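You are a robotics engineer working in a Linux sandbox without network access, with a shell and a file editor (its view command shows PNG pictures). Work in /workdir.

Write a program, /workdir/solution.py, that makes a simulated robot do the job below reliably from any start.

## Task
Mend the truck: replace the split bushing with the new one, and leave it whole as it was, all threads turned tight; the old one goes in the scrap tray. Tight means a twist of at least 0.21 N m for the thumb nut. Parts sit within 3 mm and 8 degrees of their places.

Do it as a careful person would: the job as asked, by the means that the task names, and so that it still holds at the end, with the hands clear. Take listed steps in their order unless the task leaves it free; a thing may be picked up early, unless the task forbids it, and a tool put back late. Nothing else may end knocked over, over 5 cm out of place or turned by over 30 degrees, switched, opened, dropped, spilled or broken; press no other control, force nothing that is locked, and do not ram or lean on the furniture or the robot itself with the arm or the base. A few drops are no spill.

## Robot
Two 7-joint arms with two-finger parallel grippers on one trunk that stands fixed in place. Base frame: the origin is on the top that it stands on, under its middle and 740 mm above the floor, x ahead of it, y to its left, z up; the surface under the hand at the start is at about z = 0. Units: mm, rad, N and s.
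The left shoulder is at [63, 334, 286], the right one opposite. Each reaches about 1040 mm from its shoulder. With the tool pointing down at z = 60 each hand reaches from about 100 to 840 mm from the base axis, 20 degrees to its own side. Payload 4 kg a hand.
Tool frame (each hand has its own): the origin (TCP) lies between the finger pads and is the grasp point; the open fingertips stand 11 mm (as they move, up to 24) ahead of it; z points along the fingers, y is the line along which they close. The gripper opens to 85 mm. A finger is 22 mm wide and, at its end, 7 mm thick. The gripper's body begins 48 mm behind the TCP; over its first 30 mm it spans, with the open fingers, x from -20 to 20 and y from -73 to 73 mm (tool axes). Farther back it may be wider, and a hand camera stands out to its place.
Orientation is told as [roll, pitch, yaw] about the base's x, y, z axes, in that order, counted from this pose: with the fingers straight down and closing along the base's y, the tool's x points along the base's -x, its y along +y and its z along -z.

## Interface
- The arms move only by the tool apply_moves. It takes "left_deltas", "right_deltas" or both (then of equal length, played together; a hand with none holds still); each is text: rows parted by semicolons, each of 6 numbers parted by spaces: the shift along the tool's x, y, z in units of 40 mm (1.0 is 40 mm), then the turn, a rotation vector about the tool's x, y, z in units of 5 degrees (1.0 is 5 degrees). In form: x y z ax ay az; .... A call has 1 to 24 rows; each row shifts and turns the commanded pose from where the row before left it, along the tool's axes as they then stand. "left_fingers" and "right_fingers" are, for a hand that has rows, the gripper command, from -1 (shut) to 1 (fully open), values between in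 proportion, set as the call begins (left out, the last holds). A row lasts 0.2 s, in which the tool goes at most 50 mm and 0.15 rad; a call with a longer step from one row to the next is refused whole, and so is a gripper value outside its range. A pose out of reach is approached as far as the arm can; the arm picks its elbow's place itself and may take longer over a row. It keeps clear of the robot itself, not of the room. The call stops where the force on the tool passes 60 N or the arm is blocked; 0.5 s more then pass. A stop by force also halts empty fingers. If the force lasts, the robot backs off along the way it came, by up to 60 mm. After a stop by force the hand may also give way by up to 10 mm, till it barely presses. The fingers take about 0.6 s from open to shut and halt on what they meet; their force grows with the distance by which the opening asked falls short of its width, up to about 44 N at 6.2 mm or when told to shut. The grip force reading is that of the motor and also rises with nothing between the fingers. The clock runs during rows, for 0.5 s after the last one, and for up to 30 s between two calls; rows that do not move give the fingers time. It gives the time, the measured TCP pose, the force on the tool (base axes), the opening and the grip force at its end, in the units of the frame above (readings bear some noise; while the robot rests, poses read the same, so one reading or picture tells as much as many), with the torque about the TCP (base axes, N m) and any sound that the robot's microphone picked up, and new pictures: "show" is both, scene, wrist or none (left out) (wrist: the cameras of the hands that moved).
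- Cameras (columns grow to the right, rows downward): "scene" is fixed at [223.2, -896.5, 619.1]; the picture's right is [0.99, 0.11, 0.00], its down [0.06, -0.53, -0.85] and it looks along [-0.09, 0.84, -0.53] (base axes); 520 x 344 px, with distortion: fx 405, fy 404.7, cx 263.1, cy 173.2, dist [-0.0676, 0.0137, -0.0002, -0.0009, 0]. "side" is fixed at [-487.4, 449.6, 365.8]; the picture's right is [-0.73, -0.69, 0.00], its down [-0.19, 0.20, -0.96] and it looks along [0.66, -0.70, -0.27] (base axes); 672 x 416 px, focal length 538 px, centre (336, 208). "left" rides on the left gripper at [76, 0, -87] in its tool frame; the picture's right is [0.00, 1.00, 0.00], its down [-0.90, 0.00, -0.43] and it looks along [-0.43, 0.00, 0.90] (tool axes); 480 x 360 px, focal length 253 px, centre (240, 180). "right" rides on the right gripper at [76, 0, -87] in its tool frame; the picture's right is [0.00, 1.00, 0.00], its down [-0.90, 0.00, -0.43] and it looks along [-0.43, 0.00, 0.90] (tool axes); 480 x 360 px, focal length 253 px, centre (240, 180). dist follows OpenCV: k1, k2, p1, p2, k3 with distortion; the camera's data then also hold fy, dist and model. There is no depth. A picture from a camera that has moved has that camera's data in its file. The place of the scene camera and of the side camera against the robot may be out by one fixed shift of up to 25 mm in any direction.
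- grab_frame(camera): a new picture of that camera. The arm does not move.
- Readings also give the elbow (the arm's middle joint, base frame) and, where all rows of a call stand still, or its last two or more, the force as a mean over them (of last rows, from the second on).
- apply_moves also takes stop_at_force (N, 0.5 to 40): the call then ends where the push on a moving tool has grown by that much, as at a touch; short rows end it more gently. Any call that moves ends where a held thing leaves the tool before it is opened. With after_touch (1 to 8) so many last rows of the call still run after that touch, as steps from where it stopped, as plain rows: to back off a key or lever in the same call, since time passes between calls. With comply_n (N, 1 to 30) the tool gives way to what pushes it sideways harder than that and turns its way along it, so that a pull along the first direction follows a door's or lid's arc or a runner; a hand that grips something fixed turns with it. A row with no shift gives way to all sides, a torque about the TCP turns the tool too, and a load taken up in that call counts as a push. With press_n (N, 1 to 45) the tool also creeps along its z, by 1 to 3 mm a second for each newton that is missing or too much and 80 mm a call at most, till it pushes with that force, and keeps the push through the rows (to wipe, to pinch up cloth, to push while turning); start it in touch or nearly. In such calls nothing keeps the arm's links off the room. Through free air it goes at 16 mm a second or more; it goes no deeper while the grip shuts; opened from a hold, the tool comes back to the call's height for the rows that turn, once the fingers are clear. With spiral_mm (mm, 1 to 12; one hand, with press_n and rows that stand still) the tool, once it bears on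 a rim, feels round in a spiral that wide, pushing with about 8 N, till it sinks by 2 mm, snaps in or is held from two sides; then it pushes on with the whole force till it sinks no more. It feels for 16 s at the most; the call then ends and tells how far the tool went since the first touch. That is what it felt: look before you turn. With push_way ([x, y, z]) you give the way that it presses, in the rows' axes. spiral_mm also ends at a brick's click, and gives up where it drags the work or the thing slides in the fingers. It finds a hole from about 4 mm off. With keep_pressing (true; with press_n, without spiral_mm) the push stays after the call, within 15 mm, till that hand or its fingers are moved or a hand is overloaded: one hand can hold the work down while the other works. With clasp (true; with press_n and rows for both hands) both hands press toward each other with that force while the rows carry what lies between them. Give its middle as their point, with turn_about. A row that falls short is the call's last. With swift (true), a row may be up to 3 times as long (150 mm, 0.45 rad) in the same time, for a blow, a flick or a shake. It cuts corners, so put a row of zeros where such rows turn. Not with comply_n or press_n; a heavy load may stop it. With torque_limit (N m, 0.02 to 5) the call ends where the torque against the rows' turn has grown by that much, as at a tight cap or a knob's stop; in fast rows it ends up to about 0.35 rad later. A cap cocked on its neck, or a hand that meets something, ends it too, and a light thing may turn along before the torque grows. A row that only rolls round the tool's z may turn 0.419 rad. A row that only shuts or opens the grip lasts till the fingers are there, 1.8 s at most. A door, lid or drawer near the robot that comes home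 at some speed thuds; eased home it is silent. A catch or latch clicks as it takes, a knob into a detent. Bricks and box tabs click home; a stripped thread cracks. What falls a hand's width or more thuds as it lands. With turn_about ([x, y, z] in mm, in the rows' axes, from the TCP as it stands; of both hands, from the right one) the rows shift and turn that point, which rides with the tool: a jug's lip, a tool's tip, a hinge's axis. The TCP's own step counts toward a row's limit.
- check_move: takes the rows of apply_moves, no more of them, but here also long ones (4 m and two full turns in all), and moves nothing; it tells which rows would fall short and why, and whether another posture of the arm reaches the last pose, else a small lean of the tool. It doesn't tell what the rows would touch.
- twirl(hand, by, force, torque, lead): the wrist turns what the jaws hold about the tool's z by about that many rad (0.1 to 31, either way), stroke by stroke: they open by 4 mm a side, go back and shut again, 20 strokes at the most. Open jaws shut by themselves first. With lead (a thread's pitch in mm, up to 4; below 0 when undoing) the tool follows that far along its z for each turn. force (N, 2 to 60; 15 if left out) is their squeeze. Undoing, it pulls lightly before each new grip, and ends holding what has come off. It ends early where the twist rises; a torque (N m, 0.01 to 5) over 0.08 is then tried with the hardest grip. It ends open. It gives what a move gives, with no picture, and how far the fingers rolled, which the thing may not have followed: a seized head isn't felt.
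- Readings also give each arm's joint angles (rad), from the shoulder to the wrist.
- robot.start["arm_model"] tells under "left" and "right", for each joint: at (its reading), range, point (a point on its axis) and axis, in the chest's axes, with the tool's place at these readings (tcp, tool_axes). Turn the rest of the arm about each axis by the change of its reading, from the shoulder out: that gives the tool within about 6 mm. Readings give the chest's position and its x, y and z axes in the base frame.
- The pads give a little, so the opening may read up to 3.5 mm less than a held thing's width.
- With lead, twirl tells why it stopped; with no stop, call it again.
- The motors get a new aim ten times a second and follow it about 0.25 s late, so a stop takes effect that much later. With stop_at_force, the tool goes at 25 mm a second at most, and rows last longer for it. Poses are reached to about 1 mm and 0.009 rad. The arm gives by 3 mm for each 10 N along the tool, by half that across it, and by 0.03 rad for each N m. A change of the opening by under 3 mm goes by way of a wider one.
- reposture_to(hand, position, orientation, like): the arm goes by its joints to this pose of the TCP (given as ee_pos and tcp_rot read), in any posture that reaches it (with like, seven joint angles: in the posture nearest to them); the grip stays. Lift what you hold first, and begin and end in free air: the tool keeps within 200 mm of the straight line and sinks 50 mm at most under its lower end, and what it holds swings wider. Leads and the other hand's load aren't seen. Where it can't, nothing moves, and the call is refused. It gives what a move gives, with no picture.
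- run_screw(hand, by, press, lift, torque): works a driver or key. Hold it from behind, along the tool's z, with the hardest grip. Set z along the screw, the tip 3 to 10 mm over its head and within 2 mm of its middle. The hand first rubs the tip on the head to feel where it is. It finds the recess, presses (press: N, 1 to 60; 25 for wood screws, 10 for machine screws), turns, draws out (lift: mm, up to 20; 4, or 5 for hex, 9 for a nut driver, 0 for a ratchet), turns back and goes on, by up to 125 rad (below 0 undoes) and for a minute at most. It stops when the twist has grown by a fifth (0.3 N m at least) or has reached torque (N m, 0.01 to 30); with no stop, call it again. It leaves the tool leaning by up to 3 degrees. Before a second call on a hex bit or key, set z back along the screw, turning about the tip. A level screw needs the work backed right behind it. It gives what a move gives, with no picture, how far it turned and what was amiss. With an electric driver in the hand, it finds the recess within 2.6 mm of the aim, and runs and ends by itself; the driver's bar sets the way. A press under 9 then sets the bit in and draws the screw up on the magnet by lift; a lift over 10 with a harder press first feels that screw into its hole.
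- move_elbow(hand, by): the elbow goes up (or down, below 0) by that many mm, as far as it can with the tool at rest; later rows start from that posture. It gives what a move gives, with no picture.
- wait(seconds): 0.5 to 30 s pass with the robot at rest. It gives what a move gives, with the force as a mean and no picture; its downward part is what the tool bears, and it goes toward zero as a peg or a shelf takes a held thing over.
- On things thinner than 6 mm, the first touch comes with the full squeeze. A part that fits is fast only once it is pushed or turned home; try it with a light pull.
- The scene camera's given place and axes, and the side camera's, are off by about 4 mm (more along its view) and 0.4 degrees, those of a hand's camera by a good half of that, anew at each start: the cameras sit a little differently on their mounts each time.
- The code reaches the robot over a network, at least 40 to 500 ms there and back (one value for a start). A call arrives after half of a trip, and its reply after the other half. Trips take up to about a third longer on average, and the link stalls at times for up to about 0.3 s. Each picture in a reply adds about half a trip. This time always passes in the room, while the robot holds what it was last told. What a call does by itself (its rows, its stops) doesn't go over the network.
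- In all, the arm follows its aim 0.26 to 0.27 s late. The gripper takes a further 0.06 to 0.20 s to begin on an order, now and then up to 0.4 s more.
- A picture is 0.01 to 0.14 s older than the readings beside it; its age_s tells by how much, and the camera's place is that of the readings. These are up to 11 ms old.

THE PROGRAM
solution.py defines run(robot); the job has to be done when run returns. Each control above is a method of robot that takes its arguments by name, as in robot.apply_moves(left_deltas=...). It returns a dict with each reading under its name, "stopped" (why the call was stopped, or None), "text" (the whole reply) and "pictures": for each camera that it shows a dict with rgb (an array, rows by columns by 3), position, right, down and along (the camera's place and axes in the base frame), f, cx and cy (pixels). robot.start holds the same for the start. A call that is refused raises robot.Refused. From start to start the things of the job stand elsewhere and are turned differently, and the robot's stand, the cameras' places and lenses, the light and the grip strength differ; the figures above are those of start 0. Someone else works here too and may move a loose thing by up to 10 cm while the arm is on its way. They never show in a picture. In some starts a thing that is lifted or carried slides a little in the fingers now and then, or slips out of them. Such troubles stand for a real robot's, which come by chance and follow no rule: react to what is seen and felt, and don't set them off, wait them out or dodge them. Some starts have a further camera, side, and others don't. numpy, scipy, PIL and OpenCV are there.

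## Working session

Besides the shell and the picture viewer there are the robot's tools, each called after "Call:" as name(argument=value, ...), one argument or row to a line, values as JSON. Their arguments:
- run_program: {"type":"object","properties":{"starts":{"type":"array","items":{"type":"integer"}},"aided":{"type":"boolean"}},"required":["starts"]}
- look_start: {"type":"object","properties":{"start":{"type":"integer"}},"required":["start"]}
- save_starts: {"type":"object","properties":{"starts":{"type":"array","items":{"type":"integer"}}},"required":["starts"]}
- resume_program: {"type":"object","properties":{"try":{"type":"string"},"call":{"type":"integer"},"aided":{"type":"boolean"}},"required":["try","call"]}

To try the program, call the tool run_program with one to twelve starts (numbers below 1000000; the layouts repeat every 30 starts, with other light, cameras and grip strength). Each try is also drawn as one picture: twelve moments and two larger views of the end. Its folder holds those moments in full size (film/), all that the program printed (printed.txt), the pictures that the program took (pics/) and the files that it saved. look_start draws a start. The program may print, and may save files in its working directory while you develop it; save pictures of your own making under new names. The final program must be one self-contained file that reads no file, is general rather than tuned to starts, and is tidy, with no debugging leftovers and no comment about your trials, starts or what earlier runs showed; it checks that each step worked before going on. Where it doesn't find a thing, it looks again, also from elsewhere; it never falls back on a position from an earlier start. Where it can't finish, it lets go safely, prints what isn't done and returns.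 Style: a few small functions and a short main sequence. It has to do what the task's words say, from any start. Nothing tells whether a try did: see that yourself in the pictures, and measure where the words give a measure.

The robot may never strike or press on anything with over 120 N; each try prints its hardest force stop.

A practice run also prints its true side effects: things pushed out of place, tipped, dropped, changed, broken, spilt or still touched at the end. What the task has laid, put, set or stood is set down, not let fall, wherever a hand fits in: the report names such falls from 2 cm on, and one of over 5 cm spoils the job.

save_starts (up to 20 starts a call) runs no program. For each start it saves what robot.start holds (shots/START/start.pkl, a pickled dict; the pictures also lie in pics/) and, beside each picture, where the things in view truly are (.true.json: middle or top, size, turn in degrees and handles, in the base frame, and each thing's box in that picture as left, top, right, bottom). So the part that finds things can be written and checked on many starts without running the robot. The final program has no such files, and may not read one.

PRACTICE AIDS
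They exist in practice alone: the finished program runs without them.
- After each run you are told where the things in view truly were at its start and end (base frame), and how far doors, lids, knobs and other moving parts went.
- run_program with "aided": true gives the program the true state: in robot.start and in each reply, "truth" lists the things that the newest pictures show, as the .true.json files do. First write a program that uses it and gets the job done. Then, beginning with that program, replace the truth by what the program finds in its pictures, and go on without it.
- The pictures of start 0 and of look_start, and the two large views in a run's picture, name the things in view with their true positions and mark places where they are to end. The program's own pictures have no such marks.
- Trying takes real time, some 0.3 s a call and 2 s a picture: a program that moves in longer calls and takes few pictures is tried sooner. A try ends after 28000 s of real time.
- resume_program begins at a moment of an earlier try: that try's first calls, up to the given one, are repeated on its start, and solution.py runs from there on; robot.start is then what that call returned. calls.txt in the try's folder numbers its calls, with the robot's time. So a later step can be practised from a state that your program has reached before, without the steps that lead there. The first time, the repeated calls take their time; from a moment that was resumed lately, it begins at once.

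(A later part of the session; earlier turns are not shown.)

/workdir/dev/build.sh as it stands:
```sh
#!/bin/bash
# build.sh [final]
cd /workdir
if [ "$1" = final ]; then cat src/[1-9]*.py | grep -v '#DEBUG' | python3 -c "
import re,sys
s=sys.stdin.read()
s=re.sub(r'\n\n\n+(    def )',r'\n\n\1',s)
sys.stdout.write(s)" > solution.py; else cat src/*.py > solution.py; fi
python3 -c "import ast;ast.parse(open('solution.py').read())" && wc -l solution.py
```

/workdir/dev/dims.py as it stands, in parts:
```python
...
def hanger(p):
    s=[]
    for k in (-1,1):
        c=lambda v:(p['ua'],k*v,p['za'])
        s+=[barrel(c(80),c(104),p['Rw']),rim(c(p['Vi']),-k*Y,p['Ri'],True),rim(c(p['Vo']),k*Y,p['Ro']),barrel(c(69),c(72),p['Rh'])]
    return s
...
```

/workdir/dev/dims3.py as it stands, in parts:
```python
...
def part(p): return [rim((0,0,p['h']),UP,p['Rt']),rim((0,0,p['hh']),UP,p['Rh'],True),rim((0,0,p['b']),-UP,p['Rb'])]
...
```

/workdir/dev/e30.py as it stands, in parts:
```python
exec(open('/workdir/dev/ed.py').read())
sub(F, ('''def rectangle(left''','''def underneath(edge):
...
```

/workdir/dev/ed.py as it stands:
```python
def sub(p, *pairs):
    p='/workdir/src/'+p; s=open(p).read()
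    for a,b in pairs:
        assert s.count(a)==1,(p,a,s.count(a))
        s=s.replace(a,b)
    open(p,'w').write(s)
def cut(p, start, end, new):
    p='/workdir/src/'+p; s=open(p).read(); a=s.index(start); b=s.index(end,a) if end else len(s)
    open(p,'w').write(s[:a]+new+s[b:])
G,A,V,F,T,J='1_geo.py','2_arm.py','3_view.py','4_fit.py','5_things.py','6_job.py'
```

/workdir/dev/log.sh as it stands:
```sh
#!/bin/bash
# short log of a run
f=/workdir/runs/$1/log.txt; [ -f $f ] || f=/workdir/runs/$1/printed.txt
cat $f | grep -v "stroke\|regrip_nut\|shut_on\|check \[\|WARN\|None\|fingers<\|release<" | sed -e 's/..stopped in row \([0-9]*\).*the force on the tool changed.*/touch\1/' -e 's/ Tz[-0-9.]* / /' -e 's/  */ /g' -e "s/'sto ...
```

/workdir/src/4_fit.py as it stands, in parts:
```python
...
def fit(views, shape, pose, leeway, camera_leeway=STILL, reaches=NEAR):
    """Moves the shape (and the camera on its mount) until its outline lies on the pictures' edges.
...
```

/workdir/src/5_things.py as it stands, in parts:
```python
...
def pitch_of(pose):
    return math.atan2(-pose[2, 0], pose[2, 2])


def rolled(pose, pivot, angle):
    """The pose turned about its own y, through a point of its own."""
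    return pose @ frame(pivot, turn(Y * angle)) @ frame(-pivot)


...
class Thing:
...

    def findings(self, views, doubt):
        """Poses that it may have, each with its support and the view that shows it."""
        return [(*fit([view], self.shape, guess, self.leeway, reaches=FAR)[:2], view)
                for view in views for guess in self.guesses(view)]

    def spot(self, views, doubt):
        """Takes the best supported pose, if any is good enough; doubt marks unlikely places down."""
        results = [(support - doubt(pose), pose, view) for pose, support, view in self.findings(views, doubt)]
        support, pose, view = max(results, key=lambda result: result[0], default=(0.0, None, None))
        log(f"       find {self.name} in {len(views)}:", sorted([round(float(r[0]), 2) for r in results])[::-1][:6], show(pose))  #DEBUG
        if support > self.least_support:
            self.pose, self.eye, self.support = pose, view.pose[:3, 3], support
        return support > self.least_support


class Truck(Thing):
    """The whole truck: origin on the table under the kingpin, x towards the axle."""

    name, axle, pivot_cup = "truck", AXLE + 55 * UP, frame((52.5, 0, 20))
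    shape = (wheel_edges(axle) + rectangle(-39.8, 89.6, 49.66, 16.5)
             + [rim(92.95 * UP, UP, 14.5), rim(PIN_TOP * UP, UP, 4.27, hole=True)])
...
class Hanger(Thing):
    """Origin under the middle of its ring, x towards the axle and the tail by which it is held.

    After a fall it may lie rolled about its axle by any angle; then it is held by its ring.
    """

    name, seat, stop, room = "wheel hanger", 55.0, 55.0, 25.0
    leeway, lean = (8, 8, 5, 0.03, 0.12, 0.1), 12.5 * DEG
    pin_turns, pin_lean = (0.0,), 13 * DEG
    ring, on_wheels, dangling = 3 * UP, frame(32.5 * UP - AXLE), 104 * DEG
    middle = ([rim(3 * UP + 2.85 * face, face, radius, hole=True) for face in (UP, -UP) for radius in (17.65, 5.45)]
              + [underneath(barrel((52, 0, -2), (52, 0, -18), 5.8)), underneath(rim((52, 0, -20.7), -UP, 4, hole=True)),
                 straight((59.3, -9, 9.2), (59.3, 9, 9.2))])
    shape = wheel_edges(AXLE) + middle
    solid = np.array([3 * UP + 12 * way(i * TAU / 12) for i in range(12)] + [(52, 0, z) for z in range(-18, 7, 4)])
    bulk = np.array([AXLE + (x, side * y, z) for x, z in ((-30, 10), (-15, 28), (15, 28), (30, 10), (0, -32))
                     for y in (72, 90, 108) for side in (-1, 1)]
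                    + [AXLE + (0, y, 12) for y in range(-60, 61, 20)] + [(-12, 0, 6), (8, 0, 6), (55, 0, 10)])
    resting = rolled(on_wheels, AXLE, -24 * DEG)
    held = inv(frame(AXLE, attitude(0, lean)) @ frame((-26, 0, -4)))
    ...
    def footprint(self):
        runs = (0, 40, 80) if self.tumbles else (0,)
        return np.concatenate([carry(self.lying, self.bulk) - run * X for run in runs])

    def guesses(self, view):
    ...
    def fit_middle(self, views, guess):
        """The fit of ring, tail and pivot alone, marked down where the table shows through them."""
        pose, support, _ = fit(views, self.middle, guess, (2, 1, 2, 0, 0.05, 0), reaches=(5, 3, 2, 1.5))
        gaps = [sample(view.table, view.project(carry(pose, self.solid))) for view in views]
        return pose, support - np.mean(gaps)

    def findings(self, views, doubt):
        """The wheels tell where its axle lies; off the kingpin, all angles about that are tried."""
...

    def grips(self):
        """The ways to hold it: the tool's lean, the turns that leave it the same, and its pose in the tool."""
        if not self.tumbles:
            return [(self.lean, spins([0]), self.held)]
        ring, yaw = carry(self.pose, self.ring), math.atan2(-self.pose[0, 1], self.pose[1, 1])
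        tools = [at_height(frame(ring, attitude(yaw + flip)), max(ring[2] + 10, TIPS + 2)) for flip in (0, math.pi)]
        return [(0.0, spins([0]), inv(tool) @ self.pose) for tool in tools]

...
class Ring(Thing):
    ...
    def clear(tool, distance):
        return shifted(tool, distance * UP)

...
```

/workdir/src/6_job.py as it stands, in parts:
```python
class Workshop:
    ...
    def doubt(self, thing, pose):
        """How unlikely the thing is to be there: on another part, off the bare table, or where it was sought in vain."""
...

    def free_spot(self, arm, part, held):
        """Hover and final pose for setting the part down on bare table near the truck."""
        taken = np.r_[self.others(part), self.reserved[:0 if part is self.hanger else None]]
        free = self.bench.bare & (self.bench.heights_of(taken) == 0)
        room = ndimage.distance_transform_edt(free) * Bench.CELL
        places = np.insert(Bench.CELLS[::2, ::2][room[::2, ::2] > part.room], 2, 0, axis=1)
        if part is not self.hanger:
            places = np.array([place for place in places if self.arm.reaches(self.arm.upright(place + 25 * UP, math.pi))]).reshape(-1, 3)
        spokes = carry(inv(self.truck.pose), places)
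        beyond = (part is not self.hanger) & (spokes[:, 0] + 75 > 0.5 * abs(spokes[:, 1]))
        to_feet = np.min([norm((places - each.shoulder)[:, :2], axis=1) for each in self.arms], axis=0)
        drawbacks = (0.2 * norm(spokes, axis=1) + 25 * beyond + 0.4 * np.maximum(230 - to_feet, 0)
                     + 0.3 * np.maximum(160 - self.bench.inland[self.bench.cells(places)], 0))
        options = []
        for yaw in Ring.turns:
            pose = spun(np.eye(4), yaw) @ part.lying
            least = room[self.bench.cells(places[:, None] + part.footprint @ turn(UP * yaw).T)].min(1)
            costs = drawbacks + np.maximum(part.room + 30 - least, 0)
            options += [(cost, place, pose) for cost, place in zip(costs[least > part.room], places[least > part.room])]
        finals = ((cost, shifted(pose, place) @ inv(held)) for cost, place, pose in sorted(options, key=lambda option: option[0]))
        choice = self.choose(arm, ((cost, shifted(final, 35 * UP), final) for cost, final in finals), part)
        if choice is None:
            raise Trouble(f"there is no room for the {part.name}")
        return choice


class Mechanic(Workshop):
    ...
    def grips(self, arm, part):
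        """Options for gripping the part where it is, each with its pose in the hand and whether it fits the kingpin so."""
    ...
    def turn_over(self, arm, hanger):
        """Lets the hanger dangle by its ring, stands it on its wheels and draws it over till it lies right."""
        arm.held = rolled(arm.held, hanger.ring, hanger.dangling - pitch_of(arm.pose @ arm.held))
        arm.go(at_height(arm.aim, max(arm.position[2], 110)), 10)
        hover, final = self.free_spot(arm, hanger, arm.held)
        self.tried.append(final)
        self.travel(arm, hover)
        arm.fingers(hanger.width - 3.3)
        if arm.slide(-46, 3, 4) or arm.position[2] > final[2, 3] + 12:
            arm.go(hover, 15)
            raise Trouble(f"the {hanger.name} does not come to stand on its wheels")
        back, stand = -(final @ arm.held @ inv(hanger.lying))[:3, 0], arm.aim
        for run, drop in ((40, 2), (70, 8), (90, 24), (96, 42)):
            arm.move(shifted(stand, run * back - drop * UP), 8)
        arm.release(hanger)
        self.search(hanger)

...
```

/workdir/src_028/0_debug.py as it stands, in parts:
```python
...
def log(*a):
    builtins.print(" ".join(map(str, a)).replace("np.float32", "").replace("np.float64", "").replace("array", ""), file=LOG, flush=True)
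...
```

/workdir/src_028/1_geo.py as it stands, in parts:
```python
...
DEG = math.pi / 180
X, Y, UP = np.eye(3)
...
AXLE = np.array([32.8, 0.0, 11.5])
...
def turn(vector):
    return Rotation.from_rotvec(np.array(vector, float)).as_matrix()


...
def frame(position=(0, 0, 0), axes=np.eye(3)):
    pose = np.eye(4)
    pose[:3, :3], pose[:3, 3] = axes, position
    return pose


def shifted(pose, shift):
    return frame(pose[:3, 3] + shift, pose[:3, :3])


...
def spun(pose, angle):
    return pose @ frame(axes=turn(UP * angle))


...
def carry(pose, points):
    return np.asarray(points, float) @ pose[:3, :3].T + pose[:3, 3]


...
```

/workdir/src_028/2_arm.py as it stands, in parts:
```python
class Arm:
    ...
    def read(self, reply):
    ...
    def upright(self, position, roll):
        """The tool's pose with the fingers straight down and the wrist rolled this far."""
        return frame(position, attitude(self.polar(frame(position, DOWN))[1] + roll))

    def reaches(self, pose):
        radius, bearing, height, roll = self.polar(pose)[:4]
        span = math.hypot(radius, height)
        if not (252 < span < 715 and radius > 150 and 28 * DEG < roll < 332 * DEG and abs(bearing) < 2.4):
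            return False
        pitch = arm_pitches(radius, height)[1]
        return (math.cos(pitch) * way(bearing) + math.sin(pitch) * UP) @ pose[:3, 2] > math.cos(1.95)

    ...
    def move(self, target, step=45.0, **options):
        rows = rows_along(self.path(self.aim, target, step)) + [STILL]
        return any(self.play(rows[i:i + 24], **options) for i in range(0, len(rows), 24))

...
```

```bash
cd /workdir && bash dev/log.sh 033_start104 | sed -n '/tumbled to/,$p' | grep -v '^[0-9. ]*travel\|^[0-9. ]*settle' | cut -c1-150 | sed -e 's/look .*\(hanger[^ ]* [^ ]* [^ ]*\).*/look \1/' | uniq | head -48; echo; bash dev/log.sh 033_start120 | sed -n '/tumbled to/,$p' | grep 'roll\|find\|grip\|!!\|chosen\|pick<\|turn_over' | cut -c1-150 | head -50
```

```text
!! tumbled to [([621.0, -594.0, 41.0], 81)]
== put on wheel hanger
 chosen, cost 26, clash 0 0 top 146 legs 3 way -0
 look hanger[621, -594, 41]y-31t81
 find wheel hanger in 1: [0.39, 0.29, 0.24] [ 613.5 -610.9 9.1] [ -0.5 -20.3 63.3]
 look hanger[621, -594, 41]y-31t81
 roll -30 0.09 best 80 0.70
 find wheel hanger in 4: [0.7] [ 613.5 -608. 62.1] [ 0.5 80.2 59.9]
 chosen, cost 103, clash 0 0 top 170 legs 3 way 0
 look hanger[621, -594, 41]y-31t81
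 roll 80 0.69 best 122 0.73
 find wheel hanger in 1: [0.74] [ 613.8 -608.4 61.6] [ 1.4 80.1 60.7]
 360.8 pick<take r 3 [ 615.4 -606.3 106.1] e[ 0. -0.3 0. ] y-120.7 t0.2 F[-0.2 -0.2 0.4] w51.4 
 363.5 pick<take r 10 [ 615.3 -605.9 72.3] e[ 0. -0. 0.2] y-120.7 t0.2 F[ 0.5 0.1 -1.1] w51.4 
 367.1 slide<pick r 7 [ 615.5 -605.5 97.1] e[ 0.6 0. -0. ] y-120.6 t0.1 F[-0.7 0.2 -4. ] w35.4 H[12.3 0.3 32.1]t81 
 368.4 turn_over<park r 3 [ 615.6 -605.6 110.7] e[ 0.5 -0.1 0.7] y-120.6 t0.1 F[-0.3 0.8 -4.5] w35.4 H[12.4 0.1 32.7]t81 
 chosen, cost 81, clash 0 0 top 112 legs 3 way 0
 376.4 slide<turn_over r 13 [ 720.5 -540.7 75.4] e[ 0.4 -0.3 8.9] y-60.1 t0.3 F[-0.1 -0.1 -2.5] w35.4 H[ 7.9 -0.5 34.4]t91 touch12
 377.7 slide<turn_over r 4 [ 720.3 -540. 75.6] e[-0.2 0.7 9.1] y-60.1 t0.4 F[-0.8 0.3 -0.7] w35.4 H[ 8. -0.2 34.7]t91 touch3
 379.8 turn_over<park r 7 [ 740.2 -574.9 74.8] e[-0.1 -0.3 1.2] y-60.1 t0.4 F[-0.7 -1.1 -0.3] w35.4 H[10.1 -0. 33.9]t86 
 381.0 turn_over<park r 5 [ 744.9 -583.2 73.1] e[-10.4 17.4 5.5] y-60.0 t0.3 F[0.8 1.7 0.5] w35.4 H[12.7 0.3 32.1]t79 ['right hand out of reach, appro
 382.6 turn_over<park r 7 [ 746.2 -588.2 71.9] e[-19.1 29.7 20.3] y-60.0 t0.8 F[1. 1.5 3.1] w35.4 H[15.3 0.1 30.8]t75 ['right hand out of reach, appro
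 383.9 turn_over<park r 9 [ 748.1 -592. 71. ] e[-20.2 31.1 37.4] y-60.0 t1.4 F[-1.1 1.6 7.9] w35.4 H[16.7 -0.5 28.7]t71 ['right hand out of reach, app
 look hanger[737, -573, 41]y30t81
 roll -22 0.04 best 80 0.59
 find wheel hanger in 4: [0.64] [ 745.1 -586. 62.1] [ 0.7 80.2 120.6]
!! Trying again: no hand gets at the wheel hanger.
 look hanger[737, -573, 41]y30t81
 roll -24 0.06 best 80 0.58
 find wheel hanger in 4: [0.42] [ 745.1 -586.1 62.1] [ 1. 80.2 120.9]
 look hanger[737, -573, 41]y30t81
 roll -34 0.46 best 79 0.74
 find wheel hanger in 4: [0.51] [ 745.1 -585.9 62.7] [ 2. 80.4 121.9]
!! Trying again: no hand gets at the wheel hanger.
 look hanger[737, -573, 41]y30t81
 roll -24 0.10 best 80 0.56
 find wheel hanger in 4: [0.12] [ 745. -586.1 62.2] [ 0.9 80.2 120.7]
 look hanger[737, -573, 41]y30t81
 roll -24 0.31 best 80 0.73
 find wheel hanger in 4: [0.17] [ 744.6 -585.8 63. ] [ 0. 80.7 120. ]
 look hanger[737, -573, 41]y30t81
 roll 83 0.18 best -151 0.35
 find wheel hanger in 4: [0.57] [ 755.6 -599.2 23.4] [-179.1 -28.9 119.7]
!! Trying again: no hand gets at the wheel hanger.
 look hanger[737, -573, 41]y30t81
 roll -25 -0.09 best 81 0.57
 find wheel hanger in 4: [0.02] [ 745. -586. 62.2] [ 0.6 80.3 120.5]
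 look hanger[737, -573, 41]y30t81

!! tumbled to [([309.0, -220.0, 39.0], 135)]
 chosen, cost 25, clash 0 0 top 284 legs 3 way 0
 roll -30 0.05 best 135 0.73
 find wheel hanger in 1: [0.65] [ 318.5 -220.2 62.7] [180. 44.6 179.7]
 chosen, cost 578, clash 158 338 top 281 legs 3 way 0
 roll 136 0.72 best 74 0.85
 find wheel hanger in 1: [0.78] [ 282.3 -220.2 59.3] [-0. 72.3 -0.2]
 chosen, cost 100, clash 0 0 top 280 legs 3 way 0
 roll 74 0.56 best 135 0.74
 find wheel hanger in 1: [0.69] [ 318.5 -219.8 62.8] [-179.8 44.8 179.8]
 chosen, cost 800, clash 398 578 top 311 legs 3 way 0
 roll 135 0.66 best 79 0.66
 find wheel hanger in 1: [0.76] [ 318.5 -220.2 62.7] [179.9 44.6 179.7]
 398.1 pick<take l 3 [ 320. -220.1 104.1] e[-0.7 0.3 -0.5] y179.7 t0.2 F[ 0.6 0.5 -0.4] w52.5 
 401.0 pick<take l 10 [ 320.1 -220.7 69.8] e[-0.5 -0.4 -0.8] y179.7 t0.2 F[0.6 1. 0. ] w52.5 
 406.1 turn_over<park l 3 [ 320.5 -220.8 110.5] e[-0.2 -0.4 0.5] y179.7 t0.5 F[ 0.9 0. -4.5] w35.7 H[-11.4 0.5 31.5]t135 
 chosen, cost 92, clash 0 0 top 321 legs 5 way 179
 414.4 travel<turn_over l 6 [ 319.9 -220.5 322.1] e[-0.7 0.1 1.2] y179.7 t0.6 F[ 0.3 -0.6 -4.1] w35.7 H[-9.8 -0.1 33.1]t130 
 416.9 travel<turn_over l 8 [196.8 43.5 320.6] e[ 0.6 0.9 -0.3] y179.7 t0.6 F[-0.4 0.6 -5.4] w35.7 H[-6.7 -0.2 33.6]t124 
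 419.1 travel<turn_over l 7 [338.1 220. 320.3] e[-1.3 0. -0.6] y-179.9 t0.3 F[-0.8 0.9 -4.7] w35.7 H[-7. 0.1 33.3]t124 
 422.3 travel<turn_over l 0 [339. 220.6 320.4] e[ 0. 0.6 -0.3] y-179.9 t0.3 F[ 0.1 0. -4. ] w35.7 H[-6.9 0.7 33.4]t124 
 424.3 travel<turn_over l 6 [339.9 218.4 110.9] e[ 0.5 -1.6 -0. ] y-179.9 t0.3 F[-0.6 0.7 -3.9] w35.7 H[-5.8 0.6 33.9]t122 
 428.8 slide<turn_over l 13 [339.2 219.9 75.1] e[-0.3 0.2 10.2] y-179.9 t0.3 F[-1.2 -1. -2.8] w35.7 H[-2.2 0.1 35.1]t114 touch11
 430.0 slide<turn_over l 4 [339.4 219.9 75.1] e[ 0.6 0.3 10.2] y180.0 t0.3 F[-0.9 0.1 -3.5] w35.7 H[-2.4 0.1 35.1]t114 touch2
 432.2 turn_over<park l 7 [299.4 219.6 74.8] e[ 0. -0.3 1.7] y180.0 t0.3 F[ 0.2 -0.5 -3.8] w35.7 H[ 8.6 -0.2 33.8]t89 
 434.0 turn_over<park l 5 [270. 220.2 70.6] e[0.6 0.3 3.5] y-179.9 t0.2 F[1.3 1.1 5.3] w35.7 H[16.9 0.3 27.6]t67 
 439.9 turn_over<park l 5 [251.1 217.9 55.6] e[ 1.7 -2. 4.5] y179.8 t0.2 F[ 0.6 -0.9 4.7] w35.4 H[20.9 -0.1 13.6]t68 
 441.0 turn_over<park l 4 [251.3 218.1 55.6] e[ 7.9 -1.8 22.5] y179.8 t0.1 F[1.4 0.1 5.9] w35.4 H[20.7 0.1 13.6]t68 ['left hand out of reach, approach
 roll -22 -0.16 best 81 0.78
 find wheel hanger in 4: [0.74] [262.7 218.1 62.1] [-0.6 80.3 -0.9]
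 chosen, cost 101, clash 0 0 top 170 legs 3 way 0
 roll 80 0.68 best 81 0.68
 find wheel hanger in 1: [0.77] [262.4 218.4 61.9] [-0.7 80. -0.9]
 476.3 pick<take l 3 [265.6 218.3 105.9] e[ 0.4 -0.1 -0.5] y-0.5 t0.2 F[-0.4 0.7 -0.5] w52.0 
 479.1 pick<take l 10 [265.1 218.4 72.7] e[-0.2 0. 0.3] y-0.0 t0.3 F[0.5 0. 0. ] w52.0 
 484.1 turn_over<park l 3 [264.9 218.7 109.8] e[-0.1 0.5 -0.2] y-0.0 t0.3 F[ 0.1 0.3 -4.8] w35.5 H[-11.9 -0.7 31.9]t81 
 chosen, cost 104, clash 0 0 top 142 legs 3 way 0
 486.8 travel<turn_over l 2 [264.8 218.6 142.7] e[-0.1 0.2 0.9] y-0.0 t0.3 F[-0.7 -1. -4.1] w35.5 H[-12. -0.6 31.8]t81 
 492.2 travel<turn_over l 23 [280.6 220.4 141.5] e[ 0.2 0.4 -0.3] y179.6 t0.3 F[-0.6 0.4 -4.2] w35.5 H[-11.5 0.4 31.5]t82 
 493.4 travel<turn_over l 2 [280.5 219.6 111.7] e[ 0.1 -0.4 -0.1] y-179.9 t0.3 F[ 0.5 1. -4.7] w35.5 H[-11.3 -0.4 31.8]t82 
 498.0 slide<turn_over l 13 [280.1 220.2 75.8] e[-0.1 0.5 10.1] y180.0 t0.2 F[-0.8 0.6 -1.5] w35.5 H[-5. 0.2 34.8]t97 touch11
 499.1 slide<turn_over l 4 [280.2 220.2 75.8] e[ 0.3 -0.2 10.1] y180.0 t0.2 F[ 0.1 0.4 -3.8] w35.5 H[-5.1 0.2 34.8]t97 touch2
 501.3 turn_over<park l 7 [320.8 220.5 74.3] e[0.6 0.3 0.5] y-179.9 t0.2 F[ 0.8 0.1 -1.2] w35.5 H[-10.7 0.5 33.3]t85 
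 503.1 turn_over<park l 5 [351.7 219.2 70.5] e[ 1.5 -1. 2.7] y180.0 t0.1 F[0.3 0.5 5. ] w35.5 H[-18.7 0.2 27.5]t64 
 504.9 turn_over<park l 5 [373.6 218.6 55.8] e[ 3.4 -1.6 4. ] y-179.9 t0.3 F[3.4 0.3 6. ] w35.5 H[-22.6 -0.5 9.7]t40 
 506.5 turn_over<park l 4 [375.7 219.7 33.6] e[-0.5 -0.5 -0.2] y180.0 t0.3 F[0.9 0.6 0.1] w35.5 H[-22.7 -1.3 -4.3]t10 
 roll -9 0.91 best -8 0.91
 find wheel hanger in 4: [0.92] [383. 220.4 15.1] [ 0.1 -8.9 179.3]
 chosen, cost 18, clash 0 0 top 170 legs 3 way 0
 roll -9 0.94 best -8 0.96
```

```bash
cd /workdir && for s in 120 115 121 123; do bash dev/log.sh 033_start$s | sed -n '/tumbled to/,$p' | grep 'roll\|grip\|!!\|slide<pick' | cut -c1-150 | tail -12; echo; done
```

```text
 482.7 slide<pick l 7 [264.9 218.4 97.4] e[-0.1 0.2 -0.1] y-0.0 t0.2 F[-0.2 -0.1 -4.6] w35.5 H[-12. -0.4 32.4]t81 
 roll -9 0.91 best -8 0.91
 roll -9 0.94 best -8 0.96
 551.4 slide<pick l 7 [325.6 220.6 58.9] e[-0.4 -0.1 0.5] y179.4 t3.7 F[ 0.1 -0.1 -2.8] w23.5 H[34.1 0.2 5.1]t9 
 grip wheel hanger 0.79 [ 0.68 -0.06 -4.88 0. -0.08 -0. ]
 roll -25 0.96 best -25 0.96
!! Trying again: the wheel hanger has slid in the fingers.
 roll -25 0.92 best -24 0.91
 roll -25 0.96 best -25 0.97
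 605.3 slide<pick l 7 [ 324.7 -260.8 66.1] e[0.2 0.2 0. ] y-0.1 t12.9 F[ 1.2 -0.3 -3.5] w23.5 H[34.8 -0.2 5.5]t25 
 grip wheel hanger 0.73 [-0.4 -0.03 0.89 0. 0.01 -0.01]
!! mounted in 277.0

!! tumbled to [([601.0, -458.0, 40.0], 117)]
 roll -27 0.23 best 117 0.74
 roll -28 0.38 best 70 0.73
 roll -20 0.51 best 116 0.79
 roll 118 0.81 best 118 0.85
 459.0 slide<pick r 7 [ 601.7 -453.1 99.2] e[-0.1 0.5 -0.5] y86.5 t0.1 F[ 0.5 -0.7 -3.6] w35.4 H[ 4.9 0.4 35.2]t117 
 roll -11 0.88 best -11 0.89
 roll -9 0.94 best -6 0.95
 531.9 slide<pick r 7 [ 575.9 -445.5 58.2] e[-0.1 0.2 -0.6] y91.8 t3.8 F[ 1.2 -0.5 -4.9] w23.6 H[34.2 -0. 5.5]t9 
 grip wheel hanger 0.79 [ 0.31 -0.07 -0. 0. -0. -0. ]
!! mounted in 165.60000000000002

!! tumbled to [([342.0, 120.0, 34.0], 171)]
 roll -24 0.18 best 171 0.83
 roll 171 0.83 best 170 0.76
 435.2 slide<pick l 7 [365.7 120. 79.6] e[ 1. -0.1 -0.7] y-0.8 t0.5 F[-0.2 0.6 -3.7] w35.7 H[14. -0.2 31.5]t141 
 roll -9 0.90 best -10 0.86
 roll -9 0.88 best -6 0.96
 489.4 slide<pick l 7 [268.9 119.7 58. ] e[ 0. -0.4 -0.5] y0.1 t4.5 F[ 0.7 -0.6 -4.5] w23.3 H[34.6 0.4 5.7]t9 
 grip wheel hanger 0.78 [-0.33 0.44 -0.21 -0. -0.02 -0. ]
!! mounted in 105.39999999999998

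!! tumbled to [([585.0, -492.0, 39.0], 135)]
 roll -31 0.17 best 138 0.72
 roll 135 0.76 best 136 0.76
 353.2 slide<pick r 7 [ 590.7 -483.4 96.4] e[ 0.1 -0.1 0.4] y-119.9 t0.6 F[ 0.3 -0.1 -4.8] w35.7 H[-10.5 -0.4 32.3]t135 
 roll -10 0.92 best -10 0.93
 roll -9 0.93 best -9 0.95
 406.6 slide<pick r 7 [ 642.8 -477.3 59.3] e[-0.1 0.6 0.2] y120.1 t3.3 F[ 0. -0.2 -3.8] w23.7 H[34. 0. 6.3]t9 
 grip wheel hanger 0.75 [ 0.4 -0.71 0.97 -0. 0.03 0. ]
!! mounted in 96.69999999999999
```

```bash
cd /workdir && cat > dev/e31.py <<'E'
exec(open('/workdir/dev/ed.py').read())
cut(T,'''    def findings(self, views, doubt):
        """The wheels tell''','''    def grips(self):
        """The ways''','''    def findings(self, views, doubt):
        """The wheels tell where its axle lies; off the kingpin, it takes several views to tell the angle about that."""
        found = super().findings(views, doubt)
        pose, support, view = max(found, key=lambda result: result[1] - doubt(result[0]), default=(None, 0.0, None))
        if support < self.least_support or carry(pose, AXLE)[2] > 58:
            return found
        rating = self.fit_middle(views, pose)[1]
        log(f"       roll {pitch_of(pose) / DEG:.0f} {rating:.2f}")  #DEBUG
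        if len(views) == 1:
            return [(pose, support, view)] if rating > (0.6 if pose[2, 2] > 0.6 else 0.3) else []
        axle = pose @ frame(AXLE, turn(Y * -pitch_of(pose)))
        fits = [self.fit_middle(views, rolled(spun(axle, flip) @ frame(-AXLE), AXLE, pitch * DEG))
                for flip in (0, math.pi) for pitch in np.r_[-24:1:8, 72:235:8]]
        best, best_rating = max(fits, key=lambda result: result[1])
        log(f"       roll best {pitch_of(best) / DEG:.0f} {best_rating:.2f}")  #DEBUG
        if best_rating > rating + 0.08:
            pose = fit(views, self.shape, best, (2, 2, 2, 0.03, 0.03, 0.03))[0]
        return [(pose, support, view)]

''')
sub(T,('''    ring, on_wheels, dangling = 3 * UP, frame(32.5 * UP - AXLE), 104 * DEG
''','''    ring, on_wheels, dangling = 3 * UP, frame(32.5 * UP - AXLE), 104 * DEG
    ring_way, run = np.array([(-40, 0, -2), (-70, 0, -8), (-90, 0, -24), (-96, 0, -42)]), -70 * X
'''),
('''        runs = (0, 40, 80) if self.tumbles else (0,)
        return np.concatenate([carry(self.lying, self.bulk) - run * X for run in runs])
''','''        return np.concatenate([carry(self.lying, self.bulk) + share * self.tumbles * self.run for share in (0, 0.5, 1)])
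'''))
sub(J,('''        if part is not self.hanger:
            places = np.array([place for place in places if self.arm.reaches(self.arm.upright(place + 25 * UP, math.pi))]).reshape(-1, 3)
''',''),
('''            pose = spun(np.eye(4), yaw) @ part.lying
            least''','''            least'''),
('''            options += [(cost, place, pose) for cost, place in zip(costs[least > part.room], places[least > part.room])]
        finals = ((cost, shifted(pose, place) @ inv(held)) for cost, place, pose in sorted(options, key=lambda option: option[0]))
''','''            options += [(cost, place, yaw) for cost, place in zip(costs[least > part.room], places[least > part.room])]
        spots = ((cost, frame(place, turn(UP * yaw))) for cost, place, yaw in sorted(options, key=lambda option: option[0]))
        finals = ((cost, spot @ part.lying @ inv(held)) for cost, spot in spots if self.handy(arm, part, held, spot))
'''),
('''    def free_spot(self, arm, part, held):''','''    def handy(self, arm, part, held, spot):
        """Whether the arm can finish laying the part on this spot, and the working hand can take it from there."""
        if part is not self.hanger:
            return self.arm.reaches(self.arm.upright(spot[:3, 3] + 25 * UP, math.pi))
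        if part.tumbles and not arm.reaches(spot @ frame(part.ring_way[-1]) @ part.lying @ inv(held)):
            return False
        grip = spot @ frame(part.tumbles * part.run) @ part.resting @ inv(part.held)
        return self.arm.reaches(grip) and self.arm.reaches(part.clear(grip, 60))

    def free_spot(self, arm, part, held):'''),
('''        back, stand = -(final @ arm.held @ inv(hanger.lying))[:3, 0], arm.aim
        for run, drop in ((40, 2), (70, 8), (90, 24), (96, 42)):
            arm.move(shifted(stand, run * back - drop * UP), 8)
''','''        spot, stand = final @ arm.held @ inv(hanger.lying), arm.aim
        for shift in hanger.ring_way:
            arm.move(shifted(stand, spot[:3, :3] @ shift), 8)
'''))
E
python3 dev/e31.py && bash dev/build.sh && sed -n '/def free_spot/,/return choice/p' src/6_job.py; grep -h "chosen" runs/033_start1{21,23}/log.txt | head -0; cat dev/t11.py | head -30
```

```text
1524 solution.py
    def free_spot(self, arm, part, held):
        """Hover and final pose for setting the part down on bare table near the truck."""
        taken = np.r_[self.others(part), self.reserved[:0 if part is self.hanger else None]]
        free = self.bench.bare & (self.bench.heights_of(taken) == 0)
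        room = ndimage.distance_transform_edt(free) * Bench.CELL
        places = np.insert(Bench.CELLS[::2, ::2][room[::2, ::2] > part.room], 2, 0, axis=1)
        spokes = carry(inv(self.truck.pose), places)
        beyond = (part is not self.hanger) & (spokes[:, 0] + 75 > 0.5 * abs(spokes[:, 1]))
        to_feet = np.min([norm((places - each.shoulder)[:, :2], axis=1) for each in self.arms], axis=0)
        drawbacks = (0.2 * norm(spokes, axis=1) + 25 * beyond + 0.4 * np.maximum(230 - to_feet, 0)
                     + 0.3 * np.maximum(160 - self.bench.inland[self.bench.cells(places)], 0))
        options = []
        for yaw in Ring.turns:
            least = room[self.bench.cells(places[:, None] + part.footprint @ turn(UP * yaw).T)].min(1)
            costs = drawbacks + np.maximum(part.room + 30 - least, 0)
            options += [(cost, place, yaw) for cost, place in zip(costs[least > part.room], places[least > part.room])]
        spots = ((cost, frame(place, turn(UP * yaw))) for cost, place, yaw in sorted(options, key=lambda option: option[0]))
        finals = ((cost, spot @ part.lying @ inv(held)) for cost, spot in spots if self.handy(arm, part, held, spot))
        choice = self.choose(arm, ((cost, shifted(final, 35 * UP), final) for cost, final in finals), part)
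        if choice is None:
            raise Trouble(f"there is no room for the {part.name}")
        return choice
exec(open('/workdir/dev/d2.py').read())
def setup(run):
    L=records(run); job=Mechanic(FR())
    V=[view(l['file'],np.array(L[12]['err']) if l['side']==L[12]['side'] else STILL) for l in L[:12]]
    for v in V[:8]: job.bench.add(v)
    job.sight(job.truck,V[4:8]); job.measure_truck(V[4:]); 
    return L,job,V
if __name__=='__main__':
    L,job,V=setup('021_start66')
    t0=time.time(); job.sight(job.new,V[2:]); print(time.time()-t0, L[0]['T']['new bushing'])
    for a in (12,16):
        job.nut.pose=frame((276,-361,0))
        t0=time.time(); job.sight(job.nut,[view(l['file'],np.array(l['err'])) for l in L[a:a+4]]); print(time.time()-t0,carry(job.nut.pose,8*UP),job.nut.pose[:3,2],L[a]['T']['thumb nut'],job.nut.perched,job.nut.level)
```

```bash
cd /workdir && cat src/*.py dev/x7.py > solution.py
```

```text
(no output)
```

Call:
run_program(
  starts=[120,142,104,118,113,109],
  aided=true,
)

```text
start 120: the program ran to its end; ended at 493 s after 262 calls; force stops 0; side effects: none; picture: runs/034_start120/film.png
truly, at the start (base frame, mm): new bushing middle [31.0, -220.0, 8.0], turned 78.0 degrees; wheel hanger middle [164.0, -150.0, 67.0], turned -90.0 degrees; cone bushing middle [140.0, -150.0, 67.0], turned -90.0 degrees; thick washer middle [140.0, -150.0, 76.0], turned -90.0 degrees; thumb nut middle [140.0, -150.0, 87.0], turned -90.0 degrees; split bushing middle [140.0, -150.0, 48.0], turned -90.0 degrees; truck scrap top [120.0, 180.0, 4.0], turned -90.0 degrees; leaflet middle [478.0, -199.0, 133.0], turned -73.0 degrees; peg board middle [160.0, -500.0, 11.0], turned -90.0 degrees; sun stick middle [460.0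, 190.0, 9.0], turned -179.0 degrees
truly, at the end (base frame, mm): new bushing middle [31.0, -220.0, 8.0], turned 78.0 degrees; wheel hanger middle [165.0, -150.0, 66.0], turned -90.0 degrees; cone bushing middle [260.0, 139.0, 6.0], turned -29.0 degrees; thick washer middle [260.0, 39.0, 3.0], turned -59.0 degrees; thumb nut middle [160.0, 40.0, 8.0], turned 19.0 degrees; split bushing middle [140.0, -150.0, 48.0], turned -90.0 degrees; truck scrap top [120.0, 180.0, 4.0], turned -90.0 degrees; leaflet middle [478.0, -199.0, 133.0], turned -73.0 degrees; peg board middle [160.0, -500.0, 11.0], turned -90.0 degrees; scrap tray middle [120.0, 180.0, 14.0], turned -90.0 degrees
tumbled to [([314.0, -240.0, 39.0], 135)]
mounted in 145.60000000000002

start 142: the program ran to its end; ended at 398 s after 228 calls; force stops 0; side effects: none; picture: runs/034_start142/film.png
truly, at the start (base frame, mm): new bushing middle [211.0, -436.0, 18.0], turned 8.0 degrees; wheel hanger middle [164.0, -150.0, 67.0], turned -90.0 degrees; cone bushing middle [140.0, -150.0, 67.0], turned -90.0 degrees; thick washer middle [140.0, -150.0, 76.0], turned -90.0 degrees; thumb nut middle [140.0, -150.0, 87.0], turned -90.0 degrees; truck scrap top [120.0, 180.0, 4.0], turned -90.0 degrees; leaflet middle [489.0, -159.0, 133.0], turned -93.0 degrees; peg board middle [196.0, -502.0, 11.0], turned -99.0 degrees
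truly, at the end (base frame, mm): new bushing middle [211.0, -436.0, 18.0], turned 8.0 degrees; wheel hanger middle [337.0, 199.0, 28.0], turned -90.0 degrees; cone bushing middle [179.0, 41.0, 6.0], turned 3.0 degrees; thick washer middle [299.0, -240.0, 3.0], turned -165.0 degrees; thumb nut middle [20.0, -141.0, 8.0], turned 109.0 degrees; split bushing middle [140.0, -150.0, 48.0], turned -91.0 degrees; truck scrap top [120.0, 180.0, 4.0], turned -90.0 degrees; sun stick middle [460.0, 190.0, 9.0], turned -179.0 degrees; scrap tray middle [120.0, 180.0, 14.0], turned -90.0 degrees; leaflet middle [489.0, -159.0, 133.0], turned -93.0 degrees
Trying again: the wheel hanger does not come to rest where it should.
Trying again: the wheel hanger does not come to rest where it should.
Trying again: the wheel hanger does not come to rest where it should.
Trying again: the wheel hanger does not come to rest where it should.
Trying again: the wheel hanger does not come to rest where it should.
Trying again: the wheel hanger does not come to rest where it should.
Trying again: the wheel hanger does not come to rest where it should.
Trying again: the wheel hanger does not come to rest where it should.
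Trying again: the wheel hanger does not come to rest where it should.
Trying again: the wheel hanger does not come to rest where it should.
Stopped the wheel hanger could not be put in its place

start 104: the program ran to its end; ended at 437 s after 260 calls; force stops 0; side effects: none; picture: runs/034_start104/film.png
truly, at the start (base frame, mm): new bushing middle [501.0, -612.0, 18.0], turned -57.0 degrees; wheel hanger middle [363.0, -414.0, 67.0], turned -45.0 degrees; cone bushing middle [346.0, -431.0, 67.0], turned -45.0 degrees; thick washer middle [346.0, -431.0, 76.0], turned -45.0 degrees; thumb nut middle [346.0, -431.0, 87.0], turned -45.0 degrees; split bushing middle [346.0, -431.0, 48.0], turned -45.0 degrees; truck scrap top [99.0, -212.0, 4.0], turned -45.0 degrees; leaflet middle [559.0, -229.0, 133.0], turned -53.0 degrees; sun stick middle [332.0, 35.0, 9.0], turned -134.0 degrees; peg board middle [460.0, -643.0, 11.0], turned -29.0 degrees
truly, at the end (base frame, mm): new bushing middle [501.0, -612.0, 18.0], turned -57.0 degrees; wheel hanger middle [364.0, -413.0, 66.0], turned -45.0 degrees; cone bushing middle [300.0, -220.0, 6.0], turned 0.0 degrees; thick washer middle [240.0, -500.0, 3.0], turned -59.0 degrees; thumb nut middle [300.0, -560.0, 8.0], turned 157.0 degrees; split bushing middle [347.0, -431.0, 48.0], turned -45.0 degrees; truck scrap top [99.0, -212.0, 4.0], turned -45.0 degrees; leaflet middle [559.0, -229.0, 133.0], turned -53.0 degrees; peg board middle [460.0, -643.0, 11.0], turned -29.0 degrees; sun stick middle [332.0, 35.0, 9.0], turned -134.0 degrees; scrap tray middle [99.0, -212.0, 14.0], turned -45.0 degrees
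tumbled to [([631.0, -577.0, 41.0], 99)]
mounted in 112.69999999999999

start 118: the program ran to its end; ended at 486 s after 277 calls; force stops 0; side effects: none; picture: runs/034_start118/film.png
truly, at the start (base frame, mm): new bushing middle [26.0, -144.0, 8.0], turned 157.0 degrees; wheel hanger middle [164.0, -150.0, 67.0], turned -90.0 degrees; cone bushing middle [140.0, -150.0, 67.0], turned -90.0 degrees; thick washer middle [140.0, -150.0, 76.0], turned -90.0 degrees; thumb nut middle [140.0, -150.0, 87.0], turned -90.0 degrees; truck scrap top [120.0, 180.0, 4.0], turned -90.0 degrees; leaflet middle [500.0, -224.0, 133.0], turned -103.0 degrees; peg board middle [160.0, -500.0, 11.0], turned -90.0 degrees; sun stick middle [460.0, 190.0, 9.0], turned -179.0 degrees
truly, at the end (base frame, mm): new bushing middle [26.0, -144.0, 8.0], turned 157.0 degrees; wheel hanger middle [165.0, -150.0, 66.0], turned -90.0 degrees; thick washer middle [340.0, 79.0, 3.0], turned -29.0 degrees; thumb nut middle [241.0, 79.0, 8.0], turned 170.0 degrees; split bushing middle [140.0, -150.0, 48.0], turned -90.0 degrees; truck scrap top [120.0, 180.0, 4.0], turned -90.0 degrees; leaflet middle [500.0, -224.0, 133.0], turned -103.0 degrees; scrap tray middle [120.0, 180.0, 14.0], turned -90.0 degrees; peg board middle [160.0, -500.0, 11.0], turned -90.0 degrees
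tumbled to [([377.0, -120.0, 28.0], 153)]
mounted in 152.59999999999997

start 113: the program crashed; ended at 328 s after 166 calls; force stops 0; side effects: none; picture: runs/034_start113/film.png
truly, at the start (base frame, mm): new bushing middle [379.0, -547.0, 8.0], turned -90.0 degrees; wheel hanger middle [363.0, -414.0, 67.0], turned -45.0 degrees; cone bushing middle [346.0, -431.0, 67.0], turned -45.0 degrees; thick washer middle [346.0, -431.0, 76.0], turned -45.0 degrees; thumb nut middle [346.0, -431.0, 87.0], turned -45.0 degrees; split bushing middle [346.0, -431.0, 48.0], turned -45.0 degrees; truck scrap top [99.0, -212.0, 4.0], turned -45.0 degrees; leaflet middle [600.0, -295.0, 133.0], turned -33.0 degrees; sun stick middle [332.0, 35.0, 9.0], turned -134.0 degrees; peg board middle [608.0, -665.0, 11.0], turned -45.0 degrees
truly, at the end (base frame, mm): new bushing middle [379.0, -547.0, 8.0], turned -90.0 degrees; wheel hanger middle [268.0, -224.0, 28.0], turned 60.0 degrees; cone bushing middle [400.0, -640.0, 6.0], turned -28.0 degrees; thick washer middle [261.0, -501.0, 3.0], turned -58.0 degrees; thumb nut middle [481.0, -560.0, 8.0], turned -144.0 degrees; split bushing middle [347.0, -431.0, 48.0], turned -44.0 degrees; truck scrap top [99.0, -212.0, 4.0], turned -45.0 degrees; scrap tray middle [99.0, -212.0, 14.0], turned -45.0 degrees; sun stick middle [332.0, 35.0, 9.0], turned -134.0 degrees; leaflet middle [600.0, -295.0, 133.0], turned -33.0 degrees
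Traceback (most recent call last):
  File "solution.py", line 1549, in run
    tumble(job, (0, 45, 85, 125)[seed])
    ~~~~~~^^^^^^^^^^^^^^^^^^^^^^^^^^^^^
  File "solution.py", line 1532, in tumble
    hover, tool = job.choose(arm, [(0, shifted(t, 60 * UP), t) for t in tools], h)
    ^^^^^^^^^^^
TypeError: cannot unpack non-iterable NoneType object

start 109: the program ran to its end; ended at 646 s after 304 calls; force stops 0; side effects: none; picture: runs/034_start109/film.png
truly, at the start (base frame, mm): new bushing middle [407.0, -621.0, 18.0], turned -113.0 degrees; wheel hanger middle [293.0, -344.0, 67.0], turned -45.0 degrees; cone bushing middle [276.0, -361.0, 67.0], turned -45.0 degrees; thick washer middle [276.0, -361.0, 76.0], turned -45.0 degrees; thumb nut middle [276.0, -361.0, 87.0], turned -45.0 degrees; split bushing middle [276.0, -361.0, 48.0], turned -45.0 degrees; truck scrap top [28.0, -141.0, 4.0], turned -45.0 degrees; leaflet middle [578.0, -190.0, 133.0], turned -60.0 degrees; peg board middle [407.0, -631.0, 11.0], turned -51.0 degrees; sun stick middle [262.0, 106.0, 9.0], turned -134.0 degrees
truly, at the end (base frame, mm): new bushing middle [407.0, -621.0, 18.0], turned -113.0 degrees; wheel hanger middle [243.0, -107.0, 41.0], turned -90.0 degrees; cone bushing middle [400.0, -479.0, 6.0], turned 31.0 degrees; thick washer middle [540.0, -540.0, 3.0], turned -29.0 degrees; thumb nut middle [280.0, -501.0, 8.0], turned 133.0 degrees; split bushing middle [276.0, -361.0, 48.0], turned -46.0 degrees; truck scrap top [28.0, -141.0, 4.0], turned -45.0 degrees; peg board middle [407.0, -631.0, 11.0], turned -51.0 degrees; sun stick middle [262.0, 106.0, 9.0], turned -134.0 degrees
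tumbled to [([329.0, -110.0, 26.0], 135)]
Trying again: the wheel hanger does not come to stand on its wheels.
Trying again: the wheel hanger does not come to stand on its wheels.
Trying again: the wheel hanger does not come to stand on its wheels.
Trying again: the wheel hanger does not come to stand on its wheels.
Trying again: the wheel hanger does not come to stand on its wheels.
Trying again: the wheel hanger does not come to stand on its wheels.
Trying again: the wheel hanger does not come to stand on its wheels.
Trying again: the wheel hanger does not come to stand on its wheels.
Trying again: the wheel hanger does not come to stand on its wheels.
Trying again: the wheel hanger does not come to stand on its wheels.
Stopped the wheel hanger could not be put in its place
```

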